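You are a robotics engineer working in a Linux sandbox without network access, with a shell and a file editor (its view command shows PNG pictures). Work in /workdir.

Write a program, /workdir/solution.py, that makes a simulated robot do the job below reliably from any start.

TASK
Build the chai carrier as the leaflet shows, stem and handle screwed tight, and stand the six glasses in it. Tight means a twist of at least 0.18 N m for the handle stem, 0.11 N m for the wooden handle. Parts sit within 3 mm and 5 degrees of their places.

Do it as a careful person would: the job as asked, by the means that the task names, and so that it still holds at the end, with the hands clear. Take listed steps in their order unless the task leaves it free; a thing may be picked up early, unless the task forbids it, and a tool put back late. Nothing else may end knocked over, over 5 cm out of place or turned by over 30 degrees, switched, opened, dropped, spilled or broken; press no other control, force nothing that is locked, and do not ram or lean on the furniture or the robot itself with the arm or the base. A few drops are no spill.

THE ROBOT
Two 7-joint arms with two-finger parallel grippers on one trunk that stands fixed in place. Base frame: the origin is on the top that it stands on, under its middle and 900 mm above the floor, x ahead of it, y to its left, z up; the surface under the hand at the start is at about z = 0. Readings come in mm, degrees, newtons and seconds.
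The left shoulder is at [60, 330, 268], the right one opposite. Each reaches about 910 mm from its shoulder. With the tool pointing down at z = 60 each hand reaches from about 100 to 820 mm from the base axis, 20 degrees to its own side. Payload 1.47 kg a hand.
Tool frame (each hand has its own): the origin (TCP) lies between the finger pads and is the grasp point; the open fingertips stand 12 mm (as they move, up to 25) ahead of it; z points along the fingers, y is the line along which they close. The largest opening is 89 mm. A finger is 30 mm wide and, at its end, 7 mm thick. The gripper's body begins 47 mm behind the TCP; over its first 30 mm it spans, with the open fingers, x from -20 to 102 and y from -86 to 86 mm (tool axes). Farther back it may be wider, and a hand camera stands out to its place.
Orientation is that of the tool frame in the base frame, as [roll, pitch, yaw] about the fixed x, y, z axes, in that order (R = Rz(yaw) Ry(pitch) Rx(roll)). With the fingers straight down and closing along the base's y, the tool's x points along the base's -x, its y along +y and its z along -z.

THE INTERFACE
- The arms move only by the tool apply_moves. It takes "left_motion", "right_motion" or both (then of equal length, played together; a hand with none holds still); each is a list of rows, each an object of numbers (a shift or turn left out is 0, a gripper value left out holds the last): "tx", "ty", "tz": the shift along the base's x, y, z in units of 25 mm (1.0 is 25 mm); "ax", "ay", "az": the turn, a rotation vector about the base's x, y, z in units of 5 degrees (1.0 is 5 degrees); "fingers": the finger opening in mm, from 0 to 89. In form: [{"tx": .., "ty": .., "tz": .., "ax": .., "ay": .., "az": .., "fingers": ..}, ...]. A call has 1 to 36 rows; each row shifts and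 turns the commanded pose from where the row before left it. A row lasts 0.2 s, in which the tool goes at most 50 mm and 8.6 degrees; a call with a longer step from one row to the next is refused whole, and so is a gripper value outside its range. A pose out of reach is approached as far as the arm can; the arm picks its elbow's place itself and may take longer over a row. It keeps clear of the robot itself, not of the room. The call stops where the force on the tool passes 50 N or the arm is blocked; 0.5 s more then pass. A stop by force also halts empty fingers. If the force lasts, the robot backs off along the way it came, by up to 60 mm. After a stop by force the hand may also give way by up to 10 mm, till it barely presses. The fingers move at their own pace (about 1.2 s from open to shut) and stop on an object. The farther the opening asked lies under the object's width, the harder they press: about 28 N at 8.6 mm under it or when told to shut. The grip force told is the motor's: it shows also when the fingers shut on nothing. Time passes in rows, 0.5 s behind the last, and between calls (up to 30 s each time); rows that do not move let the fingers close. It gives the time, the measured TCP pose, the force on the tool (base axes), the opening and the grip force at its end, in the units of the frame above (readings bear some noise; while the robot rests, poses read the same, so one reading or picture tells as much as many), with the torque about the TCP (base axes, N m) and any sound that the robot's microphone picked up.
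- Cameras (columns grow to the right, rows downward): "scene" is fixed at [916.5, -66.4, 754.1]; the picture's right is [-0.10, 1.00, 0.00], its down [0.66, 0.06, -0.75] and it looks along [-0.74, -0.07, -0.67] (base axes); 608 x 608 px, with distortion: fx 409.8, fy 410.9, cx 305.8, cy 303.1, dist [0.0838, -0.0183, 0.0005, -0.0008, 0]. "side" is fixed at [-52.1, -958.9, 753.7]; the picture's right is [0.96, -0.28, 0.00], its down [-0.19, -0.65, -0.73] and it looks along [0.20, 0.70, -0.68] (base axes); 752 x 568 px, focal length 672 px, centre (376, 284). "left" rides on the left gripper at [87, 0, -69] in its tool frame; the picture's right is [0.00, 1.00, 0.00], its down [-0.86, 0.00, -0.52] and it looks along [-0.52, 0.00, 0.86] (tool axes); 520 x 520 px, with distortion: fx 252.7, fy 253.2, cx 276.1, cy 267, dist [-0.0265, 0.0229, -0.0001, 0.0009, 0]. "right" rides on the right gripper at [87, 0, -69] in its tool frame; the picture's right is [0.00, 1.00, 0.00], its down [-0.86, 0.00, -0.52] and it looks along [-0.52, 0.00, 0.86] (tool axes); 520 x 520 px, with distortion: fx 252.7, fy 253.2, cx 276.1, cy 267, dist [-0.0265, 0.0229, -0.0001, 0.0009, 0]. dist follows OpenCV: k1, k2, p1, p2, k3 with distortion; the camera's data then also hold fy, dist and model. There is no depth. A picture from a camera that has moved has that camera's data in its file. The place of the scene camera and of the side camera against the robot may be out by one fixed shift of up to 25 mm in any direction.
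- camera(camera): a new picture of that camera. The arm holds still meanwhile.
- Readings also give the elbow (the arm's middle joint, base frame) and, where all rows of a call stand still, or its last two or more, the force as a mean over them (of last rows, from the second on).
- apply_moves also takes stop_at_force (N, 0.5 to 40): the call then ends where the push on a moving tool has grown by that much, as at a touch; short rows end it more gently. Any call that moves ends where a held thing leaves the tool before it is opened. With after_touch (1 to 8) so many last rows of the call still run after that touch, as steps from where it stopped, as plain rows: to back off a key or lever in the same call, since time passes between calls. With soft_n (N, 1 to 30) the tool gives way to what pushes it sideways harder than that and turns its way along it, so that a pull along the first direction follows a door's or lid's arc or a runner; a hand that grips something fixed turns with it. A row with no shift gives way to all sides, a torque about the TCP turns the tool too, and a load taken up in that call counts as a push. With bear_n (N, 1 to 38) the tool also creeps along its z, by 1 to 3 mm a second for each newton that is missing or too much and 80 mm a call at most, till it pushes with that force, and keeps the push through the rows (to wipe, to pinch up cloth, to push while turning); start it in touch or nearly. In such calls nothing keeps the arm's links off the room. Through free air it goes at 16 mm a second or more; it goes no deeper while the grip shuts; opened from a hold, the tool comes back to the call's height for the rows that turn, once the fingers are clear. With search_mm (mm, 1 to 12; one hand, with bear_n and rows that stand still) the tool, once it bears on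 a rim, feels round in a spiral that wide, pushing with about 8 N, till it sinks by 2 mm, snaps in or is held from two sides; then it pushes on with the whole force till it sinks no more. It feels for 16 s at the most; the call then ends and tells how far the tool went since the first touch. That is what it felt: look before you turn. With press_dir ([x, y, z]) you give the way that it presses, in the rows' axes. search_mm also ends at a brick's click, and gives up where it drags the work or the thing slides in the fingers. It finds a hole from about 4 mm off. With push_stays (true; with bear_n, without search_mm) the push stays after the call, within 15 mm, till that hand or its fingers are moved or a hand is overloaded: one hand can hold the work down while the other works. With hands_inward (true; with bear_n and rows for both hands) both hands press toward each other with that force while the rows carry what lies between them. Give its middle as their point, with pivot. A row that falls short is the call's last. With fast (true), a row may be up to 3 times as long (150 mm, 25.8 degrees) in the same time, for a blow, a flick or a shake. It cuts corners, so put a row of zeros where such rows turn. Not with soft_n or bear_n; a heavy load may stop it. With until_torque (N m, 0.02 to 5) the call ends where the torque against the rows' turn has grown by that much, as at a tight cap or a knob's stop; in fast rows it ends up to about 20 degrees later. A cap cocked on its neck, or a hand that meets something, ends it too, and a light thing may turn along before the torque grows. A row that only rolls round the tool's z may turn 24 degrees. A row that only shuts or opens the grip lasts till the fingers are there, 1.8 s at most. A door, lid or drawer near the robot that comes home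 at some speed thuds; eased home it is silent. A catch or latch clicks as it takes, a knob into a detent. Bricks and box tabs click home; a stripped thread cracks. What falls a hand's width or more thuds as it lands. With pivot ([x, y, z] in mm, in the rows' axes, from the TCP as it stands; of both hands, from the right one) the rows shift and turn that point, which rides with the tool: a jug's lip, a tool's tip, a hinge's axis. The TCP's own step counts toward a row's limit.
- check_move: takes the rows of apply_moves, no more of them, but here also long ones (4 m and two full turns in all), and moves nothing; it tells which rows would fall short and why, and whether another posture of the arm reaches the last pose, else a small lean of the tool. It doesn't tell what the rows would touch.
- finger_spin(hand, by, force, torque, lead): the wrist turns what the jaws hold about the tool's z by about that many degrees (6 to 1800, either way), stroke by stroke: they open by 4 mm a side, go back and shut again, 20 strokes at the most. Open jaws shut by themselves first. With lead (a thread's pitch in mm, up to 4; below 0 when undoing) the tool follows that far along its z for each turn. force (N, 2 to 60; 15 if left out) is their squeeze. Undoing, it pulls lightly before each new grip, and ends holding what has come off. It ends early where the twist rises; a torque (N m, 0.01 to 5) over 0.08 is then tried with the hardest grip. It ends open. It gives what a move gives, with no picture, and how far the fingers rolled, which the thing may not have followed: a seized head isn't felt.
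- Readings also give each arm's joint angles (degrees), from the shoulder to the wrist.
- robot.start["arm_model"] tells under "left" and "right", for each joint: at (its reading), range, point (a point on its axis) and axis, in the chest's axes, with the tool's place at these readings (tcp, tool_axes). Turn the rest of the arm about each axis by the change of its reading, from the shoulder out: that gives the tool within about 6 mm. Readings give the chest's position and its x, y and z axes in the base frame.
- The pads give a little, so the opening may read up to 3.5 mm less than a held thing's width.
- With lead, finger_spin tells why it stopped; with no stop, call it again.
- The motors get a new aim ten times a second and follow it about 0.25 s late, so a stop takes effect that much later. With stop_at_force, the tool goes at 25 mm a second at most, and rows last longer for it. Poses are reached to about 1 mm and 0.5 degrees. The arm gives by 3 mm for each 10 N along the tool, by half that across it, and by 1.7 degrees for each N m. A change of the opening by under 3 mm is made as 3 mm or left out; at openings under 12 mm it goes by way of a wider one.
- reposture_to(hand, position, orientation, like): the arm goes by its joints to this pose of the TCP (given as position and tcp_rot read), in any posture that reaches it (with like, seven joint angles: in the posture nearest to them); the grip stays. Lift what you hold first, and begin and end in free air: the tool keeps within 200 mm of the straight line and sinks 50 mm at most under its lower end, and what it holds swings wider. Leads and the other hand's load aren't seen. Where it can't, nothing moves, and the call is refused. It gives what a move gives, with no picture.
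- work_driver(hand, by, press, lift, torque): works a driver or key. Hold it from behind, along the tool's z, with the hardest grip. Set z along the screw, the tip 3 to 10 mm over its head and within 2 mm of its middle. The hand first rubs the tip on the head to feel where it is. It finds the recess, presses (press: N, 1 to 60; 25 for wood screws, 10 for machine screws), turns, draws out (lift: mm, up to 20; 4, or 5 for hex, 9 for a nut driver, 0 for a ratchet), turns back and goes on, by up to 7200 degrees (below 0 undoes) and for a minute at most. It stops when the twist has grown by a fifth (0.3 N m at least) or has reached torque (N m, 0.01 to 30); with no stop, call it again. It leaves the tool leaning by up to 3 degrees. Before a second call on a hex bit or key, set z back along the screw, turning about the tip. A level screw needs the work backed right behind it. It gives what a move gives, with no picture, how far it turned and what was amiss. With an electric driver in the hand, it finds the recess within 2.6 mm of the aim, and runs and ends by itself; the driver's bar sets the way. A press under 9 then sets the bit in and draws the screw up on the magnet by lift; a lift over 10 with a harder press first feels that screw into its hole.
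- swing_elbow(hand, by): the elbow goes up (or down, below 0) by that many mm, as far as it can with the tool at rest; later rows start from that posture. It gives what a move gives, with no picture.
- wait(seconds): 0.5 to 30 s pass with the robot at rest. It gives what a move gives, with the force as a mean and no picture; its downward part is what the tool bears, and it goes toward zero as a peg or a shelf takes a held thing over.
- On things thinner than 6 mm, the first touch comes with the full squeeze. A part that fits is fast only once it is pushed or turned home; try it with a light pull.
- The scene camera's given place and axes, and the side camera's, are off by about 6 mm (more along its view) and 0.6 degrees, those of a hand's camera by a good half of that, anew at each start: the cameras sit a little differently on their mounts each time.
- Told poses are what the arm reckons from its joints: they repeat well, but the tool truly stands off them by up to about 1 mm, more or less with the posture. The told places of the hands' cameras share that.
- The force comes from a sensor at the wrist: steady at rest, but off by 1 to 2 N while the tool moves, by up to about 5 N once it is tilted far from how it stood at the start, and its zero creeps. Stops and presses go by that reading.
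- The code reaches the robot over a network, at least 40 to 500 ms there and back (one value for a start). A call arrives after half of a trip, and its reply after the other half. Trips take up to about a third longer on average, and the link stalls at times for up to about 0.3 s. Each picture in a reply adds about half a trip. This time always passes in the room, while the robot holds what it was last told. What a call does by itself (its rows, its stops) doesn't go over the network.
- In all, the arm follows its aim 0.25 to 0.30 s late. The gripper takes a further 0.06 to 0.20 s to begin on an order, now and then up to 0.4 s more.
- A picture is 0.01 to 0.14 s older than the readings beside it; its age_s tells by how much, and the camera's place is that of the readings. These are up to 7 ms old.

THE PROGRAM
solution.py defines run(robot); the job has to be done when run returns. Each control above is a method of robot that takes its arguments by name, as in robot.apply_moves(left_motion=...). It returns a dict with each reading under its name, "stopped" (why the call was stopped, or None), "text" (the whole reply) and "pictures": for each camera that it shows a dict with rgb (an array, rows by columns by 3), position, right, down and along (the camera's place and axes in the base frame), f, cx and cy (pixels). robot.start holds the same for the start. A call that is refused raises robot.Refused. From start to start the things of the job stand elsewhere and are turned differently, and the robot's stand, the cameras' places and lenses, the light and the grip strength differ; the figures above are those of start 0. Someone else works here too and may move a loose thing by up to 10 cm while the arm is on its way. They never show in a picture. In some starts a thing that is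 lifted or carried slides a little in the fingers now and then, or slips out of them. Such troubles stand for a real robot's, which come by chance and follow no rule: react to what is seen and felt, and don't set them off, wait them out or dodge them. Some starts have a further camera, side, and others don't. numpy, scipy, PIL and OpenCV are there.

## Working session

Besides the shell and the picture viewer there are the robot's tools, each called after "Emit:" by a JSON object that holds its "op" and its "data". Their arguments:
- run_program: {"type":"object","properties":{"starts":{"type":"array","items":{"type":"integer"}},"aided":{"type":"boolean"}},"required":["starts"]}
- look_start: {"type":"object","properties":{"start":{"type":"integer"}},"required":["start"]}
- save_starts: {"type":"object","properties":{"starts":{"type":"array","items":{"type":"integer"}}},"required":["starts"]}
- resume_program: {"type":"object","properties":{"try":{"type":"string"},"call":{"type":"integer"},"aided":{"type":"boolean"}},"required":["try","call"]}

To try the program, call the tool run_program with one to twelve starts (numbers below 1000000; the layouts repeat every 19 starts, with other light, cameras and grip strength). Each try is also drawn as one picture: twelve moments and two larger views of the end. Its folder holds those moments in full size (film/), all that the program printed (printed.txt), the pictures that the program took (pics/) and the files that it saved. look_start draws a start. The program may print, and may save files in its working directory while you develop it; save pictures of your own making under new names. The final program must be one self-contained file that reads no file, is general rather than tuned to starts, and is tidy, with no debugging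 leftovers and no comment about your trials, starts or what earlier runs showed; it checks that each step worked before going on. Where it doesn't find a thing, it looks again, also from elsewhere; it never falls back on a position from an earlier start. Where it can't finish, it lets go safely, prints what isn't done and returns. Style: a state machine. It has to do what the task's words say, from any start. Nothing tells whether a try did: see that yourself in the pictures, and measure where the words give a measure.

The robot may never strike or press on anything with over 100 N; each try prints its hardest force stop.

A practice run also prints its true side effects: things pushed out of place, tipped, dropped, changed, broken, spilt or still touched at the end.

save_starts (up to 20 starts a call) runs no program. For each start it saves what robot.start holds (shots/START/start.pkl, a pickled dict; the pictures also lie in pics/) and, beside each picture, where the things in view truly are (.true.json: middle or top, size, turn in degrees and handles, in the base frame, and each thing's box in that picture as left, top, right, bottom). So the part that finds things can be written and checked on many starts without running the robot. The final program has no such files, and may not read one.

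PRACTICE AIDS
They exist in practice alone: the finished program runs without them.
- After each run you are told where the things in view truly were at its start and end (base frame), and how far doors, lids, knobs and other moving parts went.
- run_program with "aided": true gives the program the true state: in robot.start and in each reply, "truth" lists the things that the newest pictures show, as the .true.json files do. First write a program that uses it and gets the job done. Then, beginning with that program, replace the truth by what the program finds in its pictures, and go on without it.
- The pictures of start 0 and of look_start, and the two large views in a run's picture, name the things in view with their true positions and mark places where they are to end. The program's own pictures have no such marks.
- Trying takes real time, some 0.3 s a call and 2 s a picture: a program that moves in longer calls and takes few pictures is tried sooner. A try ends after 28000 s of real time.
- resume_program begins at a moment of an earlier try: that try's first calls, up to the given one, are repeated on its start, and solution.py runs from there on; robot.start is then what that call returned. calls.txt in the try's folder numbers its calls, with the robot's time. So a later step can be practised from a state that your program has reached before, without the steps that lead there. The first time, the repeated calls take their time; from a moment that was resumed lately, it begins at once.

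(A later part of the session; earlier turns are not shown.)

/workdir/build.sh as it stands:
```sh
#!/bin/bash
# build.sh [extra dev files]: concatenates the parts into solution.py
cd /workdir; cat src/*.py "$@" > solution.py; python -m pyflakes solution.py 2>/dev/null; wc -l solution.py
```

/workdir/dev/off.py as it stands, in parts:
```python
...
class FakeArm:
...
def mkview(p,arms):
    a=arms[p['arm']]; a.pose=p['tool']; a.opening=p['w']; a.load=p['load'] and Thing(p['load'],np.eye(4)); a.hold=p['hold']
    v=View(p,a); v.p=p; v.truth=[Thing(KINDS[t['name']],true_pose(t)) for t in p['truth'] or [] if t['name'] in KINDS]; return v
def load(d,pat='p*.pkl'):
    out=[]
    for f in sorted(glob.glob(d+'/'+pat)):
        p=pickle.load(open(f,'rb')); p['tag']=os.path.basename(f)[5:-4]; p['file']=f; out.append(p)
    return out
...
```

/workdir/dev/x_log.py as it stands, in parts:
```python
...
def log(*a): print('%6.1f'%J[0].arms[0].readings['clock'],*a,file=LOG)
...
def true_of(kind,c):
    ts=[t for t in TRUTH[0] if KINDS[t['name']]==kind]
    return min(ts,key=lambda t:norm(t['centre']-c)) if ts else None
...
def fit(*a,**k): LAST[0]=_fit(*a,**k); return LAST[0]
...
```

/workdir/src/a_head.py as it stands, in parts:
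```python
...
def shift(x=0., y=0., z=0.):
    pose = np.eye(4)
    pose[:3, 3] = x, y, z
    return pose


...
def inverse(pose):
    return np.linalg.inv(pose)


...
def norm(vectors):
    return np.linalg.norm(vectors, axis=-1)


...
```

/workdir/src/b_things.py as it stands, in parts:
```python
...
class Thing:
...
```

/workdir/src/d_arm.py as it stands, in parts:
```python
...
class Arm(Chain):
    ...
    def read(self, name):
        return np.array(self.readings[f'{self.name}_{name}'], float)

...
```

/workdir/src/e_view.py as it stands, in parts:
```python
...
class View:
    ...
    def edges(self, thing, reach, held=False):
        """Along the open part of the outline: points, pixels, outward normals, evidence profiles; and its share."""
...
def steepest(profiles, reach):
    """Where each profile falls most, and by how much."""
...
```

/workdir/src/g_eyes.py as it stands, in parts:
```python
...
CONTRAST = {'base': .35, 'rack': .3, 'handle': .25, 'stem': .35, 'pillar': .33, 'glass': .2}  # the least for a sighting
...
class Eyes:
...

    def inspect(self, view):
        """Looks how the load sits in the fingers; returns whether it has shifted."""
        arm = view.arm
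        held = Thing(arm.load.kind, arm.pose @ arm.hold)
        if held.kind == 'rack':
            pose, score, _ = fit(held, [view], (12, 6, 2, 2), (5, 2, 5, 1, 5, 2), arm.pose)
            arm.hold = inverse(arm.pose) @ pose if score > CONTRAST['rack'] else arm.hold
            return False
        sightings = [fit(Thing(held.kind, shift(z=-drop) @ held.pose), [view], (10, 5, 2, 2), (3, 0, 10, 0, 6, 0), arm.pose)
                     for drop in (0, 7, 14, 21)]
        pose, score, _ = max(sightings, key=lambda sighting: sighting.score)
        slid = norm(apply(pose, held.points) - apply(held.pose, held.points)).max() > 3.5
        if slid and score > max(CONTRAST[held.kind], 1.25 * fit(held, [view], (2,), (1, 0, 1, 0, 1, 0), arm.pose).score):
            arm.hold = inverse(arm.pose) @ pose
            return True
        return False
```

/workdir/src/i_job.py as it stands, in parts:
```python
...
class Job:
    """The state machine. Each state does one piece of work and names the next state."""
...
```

View /tmp/m.png

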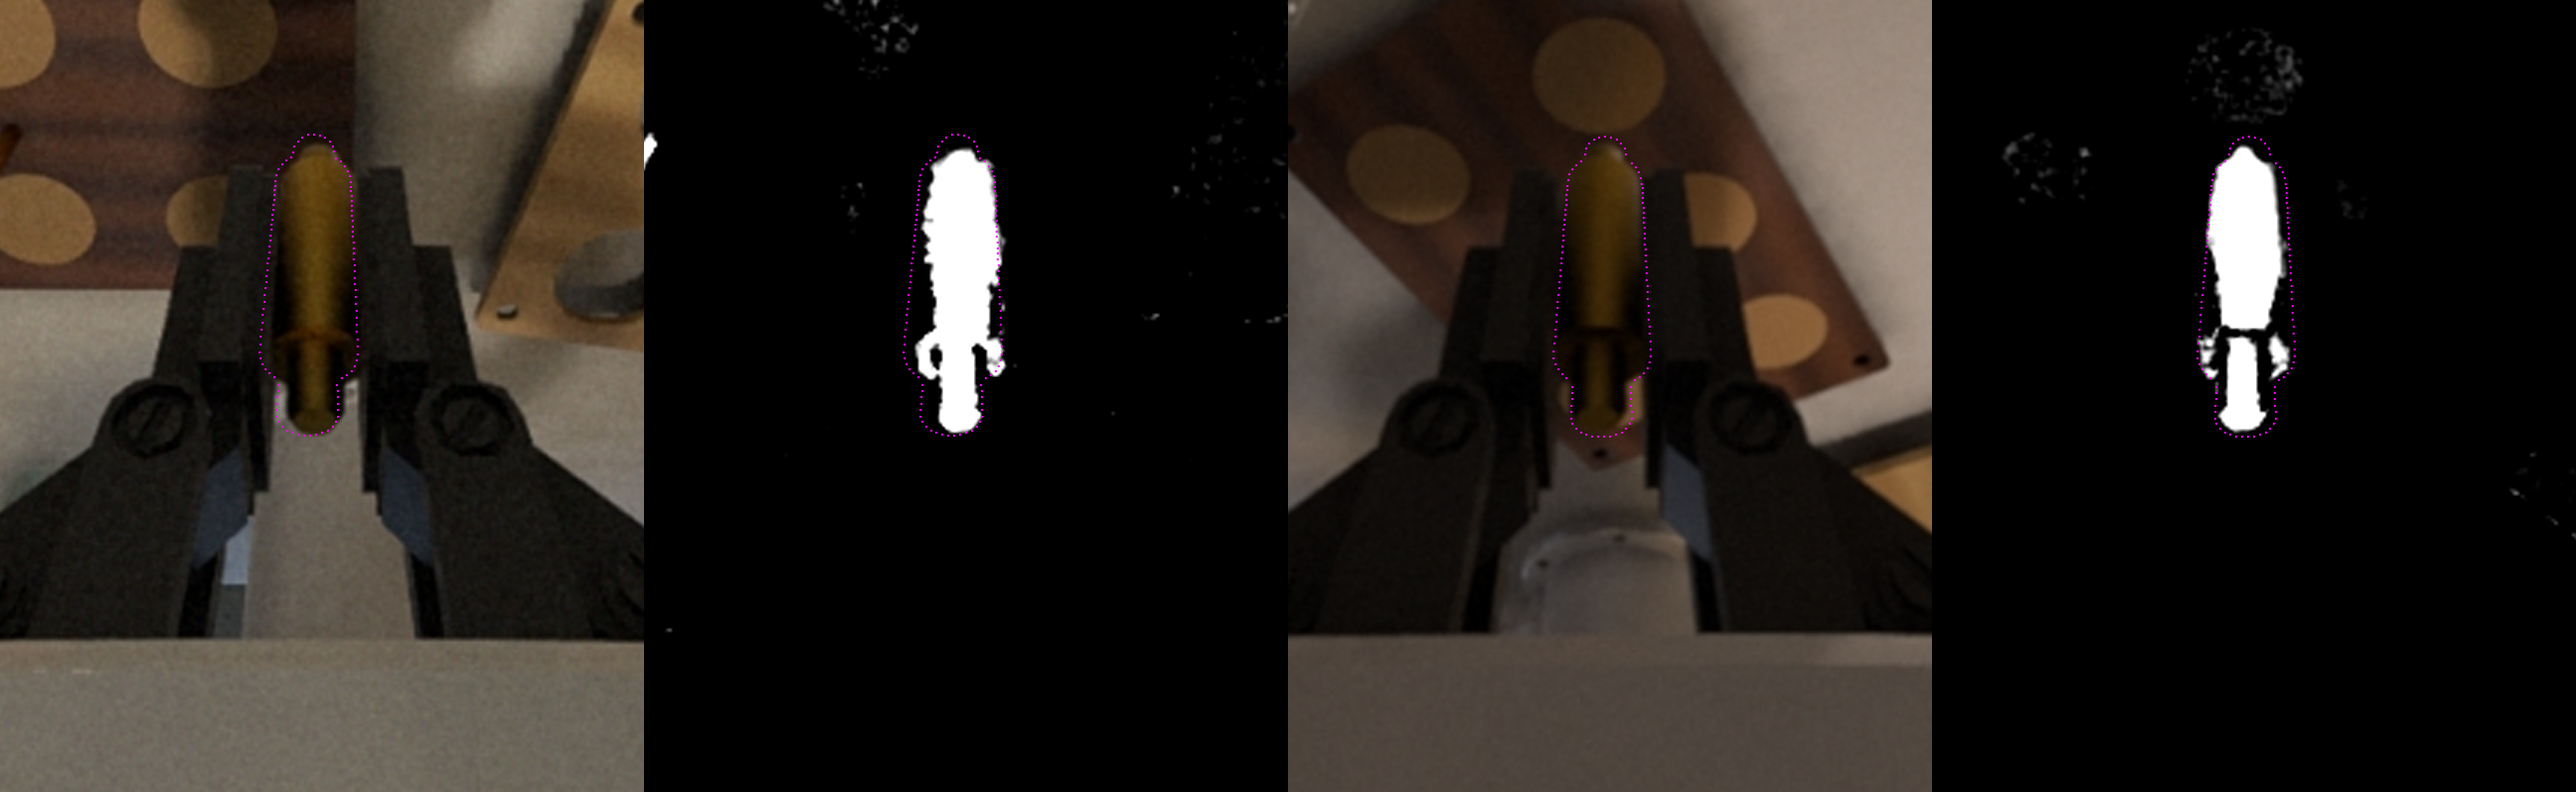

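```bash
cd /workdir && python - <<'E'
import re
s=open('src/g_eyes.py').read()
i=s.index("    def inspect(self, view):")
s=s[:i]+'''    def inspect(self, view):
        """Looks how the load sits in the fingers; returns whether it has slid."""
        arm = view.arm
        held = Thing(arm.load.kind, arm.pose @ arm.hold)
        if held.kind == 'rack':
            pose, score, _ = fit(held, [view], (12, 6, 2, 2), (5, 2, 5, 1, 5, 2), arm.pose)
            arm.hold = inverse(arm.pose) @ pose if score > CONTRAST['rack'] else arm.hold
            return False
        drops, scores = np.arange(-10, 31), []
        for drop in drops:
            _, _, normals, profiles, _ = view.edges(Thing(held.kind, shift(z=-drop) @ held.pose), 1, True)
            scores.append(steepest(profiles[abs(normals[:, 1]) > .8], 1)[1].mean())
        drop = drops[np.argmax(scores)]
        slid = abs(drop) > 3 and max(scores) > max(.2, 1.3 * np.max(scores, where=abs(drops) < 3, initial=0))
        if slid:
            arm.hold = inverse(arm.pose) @ shift(z=-drop) @ held.pose
        return slid


'''
open('src/g_eyes.py','w').write(s)
E
cat > dev/x_oracle.py <<'E'
# ---- development only: the truth overrules the untested checks, and says so
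HALF={'base':39,'rack':3,'pillar':30,'glass':42.5,'handle':16,'stem':45}
_inspect=Eyes.inspect
def _oi(s,view):
    a=view.arm; old=a.hold; r=_inspect(s,view)
    th=Thing(a.load.kind,a.pose@a.hold); t=true_of(th.kind,th.middle)
    if t and norm(t['centre']-th.middle)>3.5:
        a.hold=old; th=Thing(a.load.kind,a.pose@a.hold); d=t['centre']-th.middle; r=bool(norm(d)>3.5)
        if r: a.hold=inverse(a.pose)@shift(*d)@th.pose
        log('  ORACLE inspect',r,d)
    return r
Eyes.inspect=_oi
_shows=Eyes.shows
def _os(s,views,thing):
    r=_shows(s,views,thing)
    if len(views)==1:
        t=true_of(thing.kind,thing.middle); good=bool(t and norm(t['centre']-thing.middle)<6)
        if good!=r: log('  ORACLE shows',good); r=good
    return r
Eyes.shows=_os
_new=Eyes.newcomers
def _on(s,view,place):
    n=len(s.world.things); r=_new(s,view,place)
    for g in s.world.things[n:]:
        t=true_of('glass',g.middle)
        if not t or norm(t['centre']-g.middle)>15: log('  ORACLE no newcomer'); s.world.things.remove(g)
    return len(s.world.things)>n
Eyes.newcomers=_on
E
cat >> dev/x_log.py <<'E'
Job.MOST_TROUBLES=4
_next=Job.next_step
def _n(s):
    if s.arms[0].readings['clock']>1500: s.troubles+=['dev time limit']*9
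    return _next(s)
Job.next_step=_n
E
cat > dev/v9.py <<'E'
exec(open('/workdir/dev/off.py').read())
arms={n:FakeArm(n) for n in('left','right')}
E=Eyes(None,None,None)
for f in sorted(glob.glob('/workdir/runs/'+sys.argv[1]+'*/p*.pkl')):
    if not('carry' in f or 'insert' in f): continue
    p=pickle.load(open(f,'rb')); a=arms[p['arm']]; a.mount=p['mount']
    if p['hold'][2,2]>-.99 : continue
    v=mkview(p,arms); th=Thing(p['load'],p['tool']@p['hold'])
    t=min([t for t in v.truth if t.kind==th.kind],key=lambda t:norm(t.middle-th.middle))
    t0=time.time(); r=E.inspect(v)
    print(f[14:],p['load'],'true',t.middle-th.middle,r,(a.pose@a.hold-th.pose)[:3,3],'%.2f'%(time.time()-t0))
E
python dev/v9.py 022 | head -30; ./build.sh dev/x_log.py dev/x_oracle.py
```

```text
022_start0/p013_carry.pkl pillar true [-0.8  0.  -0.6] False [0. 0. 0.] 0.07
022_start0/p029_carry.pkl pillar true [-0.1  0.8  0.4] False [0. 0. 0.] 0.07
022_start0/p045_carry.pkl pillar true [-0.7  0.4 -0.9] False [0. 0. 0.] 0.07
022_start2/p013_carry.pkl pillar true [ 0.3 -1.5  1.1] False [0. 0. 0.] 0.07
022_start2/p029_carry.pkl pillar true [ 0.  -0.1 -1.1] False [0. 0. 0.] 0.07
022_start2/p045_carry.pkl pillar true [ 0.1  0.9 -0.4] False [0. 0. 0.] 0.07
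022_start2/p061_carry.pkl pillar true [ 0.4  0.1 -0.4] False [0. 0. 0.] 0.07
022_start2/p095_carry.pkl glass true [-0.4 -0.  -0. ] False [0. 0. 0.] 0.02
022_start2/p097_carry.pkl glass true [ 0.4  0.7 -0.1] False [0. 0. 0.] 0.02
022_start2/p112_carry.pkl glass true [ 1.1  0.8 -0.8] False [0. 0. 0.] 0.02
022_start2/p113_carry.pkl glass true [1.9 2.2 2.1] False [0. 0. 0.] 0.02
022_start2/p114_carry.pkl glass true [3.1 5.4 2.4] False [0. 0. 0.] 0.02
022_start2/p116_carry.pkl glass true [-0.4  0.3  0.1] False [0. 0. 0.] 0.02
022_start2/p118_carry.pkl glass true [ 0.5  0.3 -0. ] False [0. 0. 0.] 0.02
022_start2/p120_carry.pkl glass true [-0.2  0.3 -0.1] False [0. 0. 0.] 0.02
022_start2/p122_carry.pkl glass true [0.2 0.9 0.7] False [0. 0. 0.] 0.02
022_start2/p123_carry.pkl glass true [ 0.8  1.4 -1. ] False [0. 0. 0.] 0.02
022_start2/p125_carry.pkl glass true [-0.   1.1  0.6] False [0. 0. 0.] 0.02
022_start2/p127_carry.pkl glass true [-0.   1.   0.2] False [0. 0. 0.] 0.02
022_start2/p129_carry.pkl glass true [ 0.9  0.2 -0.2] False [0. 0. 0.] 0.02
022_start2/p131_carry.pkl glass true [ 1.4 -0.  -0.5] False [0. 0. 0.] 0.02
022_start2/p133_carry.pkl glass true [-0.4  0.5 -0.5] False [0. 0. 0.] 0.02
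022_start2/p135_carry.pkl glass true [1.1 0.9 0.2] False [0. 0. 0.] 0.02
022_start2/p136_carry.pkl glass true [1.1 3.  1.8] False [0. 0. 0.] 0.02
022_start2/p137_carry.pkl glass true [ 1.1  1.2 -1. ] False [0. 0. 0.] 0.02
022_start2/p139_carry.pkl glass true [-0.   0.  -0.7] False [0. 0. 0.] 0.02
022_start2/p141_carry.pkl glass true [ 0.3  0.3 -1.3] False [0. 0. 0.] 0.02
022_start2/p143_carry.pkl glass true [-0.8  0.1 -0.3] False [0. 0. 0.] 0.02
022_start2/p145_carry.pkl glass true [0.3 1.  0. ] False [0. 0. 0.] 0.02
022_start2/p147_carry.pkl glass true [-0.5  0.4  0.1] False [0. 0. 0.] 0.02
1606 solution.py
```

```bash
cd /workdir && grep -n "TROUBLE\|set_aside\|NEWCOMER\|EVENT\|REFUSED\|END\|MISSED\| grasp " runs/022_start2/log.txt | cut -c1-170 | sed -n 14,75p; grep -h END runs/022_start*/log.txt
```

```text
91: 543.9   inspect SHIFTED [-15.4  -0.   67.5] w 14.0 true-est(tool) [  8.4   0.4 -19.5] tilt 0 MISSED
94: 548.8   inspect  [-15.4  -0.   67.5] w 14.0 true-est(tool) [  9.4   0.6 -19.9] tilt 14 MISSED
99: 560.2 TROUBLE in fit_pillar : the pillar does not show in its seat
111: 659.9 set_aside pillar[ 339. -385.    7.]
112: 659.9 grasp pillar[ 339. -385.    7.] plan(153,right,g40)
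120: 705.5 grasp pillar[305. 240.   7.] plan(59,right,g15)
126: 739.7   inspect SHIFTED [-49.   -0.   42.8] w 13.6 true-est(tool) [10.   0.  -8.3] tilt 179 MISSED
129: 743.0   inspect  [-49.   -0.   42.8] w 13.6 true-est(tool) [10.4 -0.5 -8.3] tilt 178 MISSED
134: 754.5 TROUBLE in fit_pillar : the pillar does not show in its seat
146: 856.2 set_aside pillar[ 273. -448.    7.]
147: 856.2 grasp glass[ 363. -280.   42.] plan(27,right,g0)
155: 893.2 set_aside pillar[ 273. -448.    7.]
156: 893.2 grasp glass[289. -67.  42.] plan(27,right,g0)
164: 923.0 set_aside pillar[ 273. -448.    7.]
165: 923.0 grasp glass[215. -30.  42.] plan(25,right,g0)
168: 933.1 TROUBLE in grasp : the fingers have no proper grip on the glass
180:1035.2 set_aside pillar[ 274. -448.    7.]
181:1035.2 grasp glass[309. -31.  42.] plan(29,right,g0)
186:1059.4   inspect SHIFTED [-1.5  0.  78.5] w 56.8 true-est(tool) [ 3.9  0.5 -1.6] tilt 0 MISSED
188:1062.7   inspect SHIFTED [-7.6  0.  78.8] w 56.8 true-est(tool) [ 6.   0.5 -2.4] tilt 1 MISSED
190:1066.0   inspect  [-7.6  0.  78.8] w 56.8 true-est(tool) [ 6.4 -0.  -2.1] tilt 3 MISSED
193:1077.4 set_aside pillar[ 274. -448.    7.]
194:1077.4 grasp glass[215. -30.  42.] plan(25,right,g0)
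202:1105.8 set_aside pillar[ 274. -448.    7.]
203:1105.8 grasp glass[275. -45.  42.] plan(25,right,g0)
211:1133.9 set_aside pillar[ 274. -448.    7.]
212:1133.9 grasp glass[215. -30.  42.] plan(25,right,g0)
220:1162.1 set_aside pillar[ 274. -448.    7.]
221:1162.1 grasp glass[275. -45.  42.] plan(25,right,g0)
231:1193.6 set_aside pillar[ 274. -448.    7.]
232:1193.6 grasp glass[215. -30.  42.] plan(25,right,g0)
240:1221.8 set_aside pillar[ 274. -448.    7.]
241:1221.8 grasp glass[275. -45.  42.] plan(25,right,g0)
249:1249.4 set_aside pillar[ 274. -448.    7.]
250:1249.4 grasp glass[215. -30.  42.] plan(25,right,g0)
258:1277.1 set_aside pillar[ 274. -448.    7.]
259:1277.1 grasp glass[275. -45.  42.] plan(25,right,g0)
267:1305.0 set_aside pillar[ 274. -448.    7.]
268:1305.0 grasp glass[215. -30.  42.] plan(25,right,g0)
276:1332.5 set_aside pillar[ 274. -448.    7.]
277:1332.5 grasp glass[275. -45.  42.] plan(25,right,g0)
282:1349.2   inspect SHIFTED [-0.9  0.  77.3] w 56.8 true-est(tool) [ 4.   0.5 -0.7] tilt 0 MISSED
289:1366.9 set_aside pillar[ 274. -448.    7.]
290:1366.9 grasp glass[215. -30.  42.] plan(25,right,g0)
298:1395.2 set_aside pillar[ 274. -448.    7.]
299:1395.2 grasp glass[275. -45.  42.] plan(25,right,g0)
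307:1423.2 set_aside pillar[ 274. -448.    7.]
308:1423.2 grasp glass[215. -30.  42.] plan(25,right,g0)
316:1450.5 set_aside pillar[ 274. -448.    7.]
317:1450.5 grasp glass[275. -45.  42.] plan(25,right,g0)
325:1478.1 set_aside pillar[ 274. -448.    7.]
326:1478.1 grasp glass[215. -30.  42.] plan(25,right,g0)
334:1506.2 set_aside pillar[ 274. -448.    7.]
335:1506.2 grasp glass[275. -45.  42.] plan(25,right,g0)
345:1537.5 set_aside pillar[ 274. -448.    7.]
346:1537.5 grasp glass[215. -30.  42.] plan(25,right,g0)
354:1565.8 set_aside pillar[ 274. -448.    7.]
355:1565.8 grasp glass[275. -45.  42.] plan(25,right,g0)
363:1594.5 set_aside pillar[ 274. -448.    7.]
364:1594.5 grasp glass[215. -30.  42.] plan(25,right,g0)
372:1622.6 set_aside pillar[ 274. -448.    7.]
373:1622.6 grasp glass[275. -45.  42.] plan(25,right,g0)
1619.0 END troubles 15 real 1842 cpu 152
2785.2 END troubles 6 real 3524 cpu 179
1444.3 END troubles 15 real 1695 cpu 143
```

```bash
cd /workdir && grep -n "TROUBLE\|set_aside\|NEWCOMER\|EVENT\|REFUSED\|END\|LOST\| grasp " runs/022_start0/log.txt | cut -c1-170 | sed -n 6,24p;  grep -n "TROUBLE\|set_aside\|NEWCOMER\|EVENT\|REFUSED\|END\|LOST\| grasp " runs/022_start4/log.txt | cut -c1-170 | sed -n 6,24p
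```

```text
70: 373.4 TROUBLE in fit_pillar : the pillar does not show in its seat
81: 468.4 grasp pillar[ 260. -361.   36.] plan(44,right,g0)
83: 476.6   follow pillar[ 260. -361.   36.] LOST score 0.13 seen 1.00
84: 476.6 TROUBLE in grasp : the pillar is not where it was
95: 570.5 grasp pillar[ 261. -361.   36.] plan(44,right,g0)
97: 578.8   follow pillar[ 261. -361.   36.] LOST score 0.11 seen 1.00
98: 578.8 TROUBLE in grasp : the pillar is not where it was
109: 678.4 grasp pillar[ 260. -361.   36.] plan(44,right,g0)
111: 687.2   follow pillar[ 260. -361.   36.] LOST score 0.13 seen 1.00
112: 687.2 TROUBLE in grasp : the pillar is not where it was
123: 782.8 grasp pillar[ 260. -362.   36.] plan(44,right,g0)
125: 791.5   follow pillar[ 260. -362.   36.] LOST score 0.14 seen 1.00
126: 791.5 TROUBLE in grasp : the pillar is not where it was
137: 886.3 grasp pillar[ 260. -361.   36.] plan(44,right,g0)
139: 894.4   follow pillar[ 260. -361.   36.] LOST score 0.10 seen 1.00
140: 894.4 TROUBLE in grasp : the pillar is not where it was
151: 990.0 grasp pillar[ 260. -361.   36.] plan(44,right,g0)
153: 998.6   follow pillar[ 260. -361.   36.] LOST score 0.12 seen 1.00
154: 998.6 TROUBLE in grasp : the pillar is not where it was
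64: 272.4 TROUBLE in fit_pillar : the pillar does not show in its seat
75: 362.2 grasp pillar[ 289. -189.   36.] plan(26,right,g0)
77: 371.0   follow pillar[ 289. -189.   36.] LOST score 0.12 seen 1.00
78: 371.0 TROUBLE in grasp : the pillar is not where it was
89: 458.8 grasp pillar[ 290. -189.   36.] plan(26,right,g0)
91: 467.9   follow pillar[ 290. -189.   36.] LOST score 0.12 seen 1.00
92: 467.9 TROUBLE in grasp : the pillar is not where it was
103: 555.3 grasp pillar[ 289. -189.   36.] plan(26,right,g0)
105: 563.6   follow pillar[ 289. -189.   36.] LOST score 0.13 seen 1.00
106: 563.6 TROUBLE in grasp : the pillar is not where it was
117: 653.4 grasp pillar[ 289. -189.   36.] plan(26,right,g0)
119: 661.7   follow pillar[ 289. -189.   36.] LOST score 0.13 seen 1.00
120: 661.7 TROUBLE in grasp : the pillar is not where it was
131: 750.6 grasp pillar[ 289. -189.   36.] plan(26,right,g0)
133: 759.1   follow pillar[ 289. -189.   36.] LOST score 0.12 seen 1.00
134: 759.1 TROUBLE in grasp : the pillar is not where it was
145: 847.5 grasp pillar[ 289. -189.   36.] plan(26,right,g0)
147: 855.6   follow pillar[ 289. -189.   36.] LOST score 0.14 seen 1.00
148: 855.6 TROUBLE in grasp : the pillar is not where it was
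```

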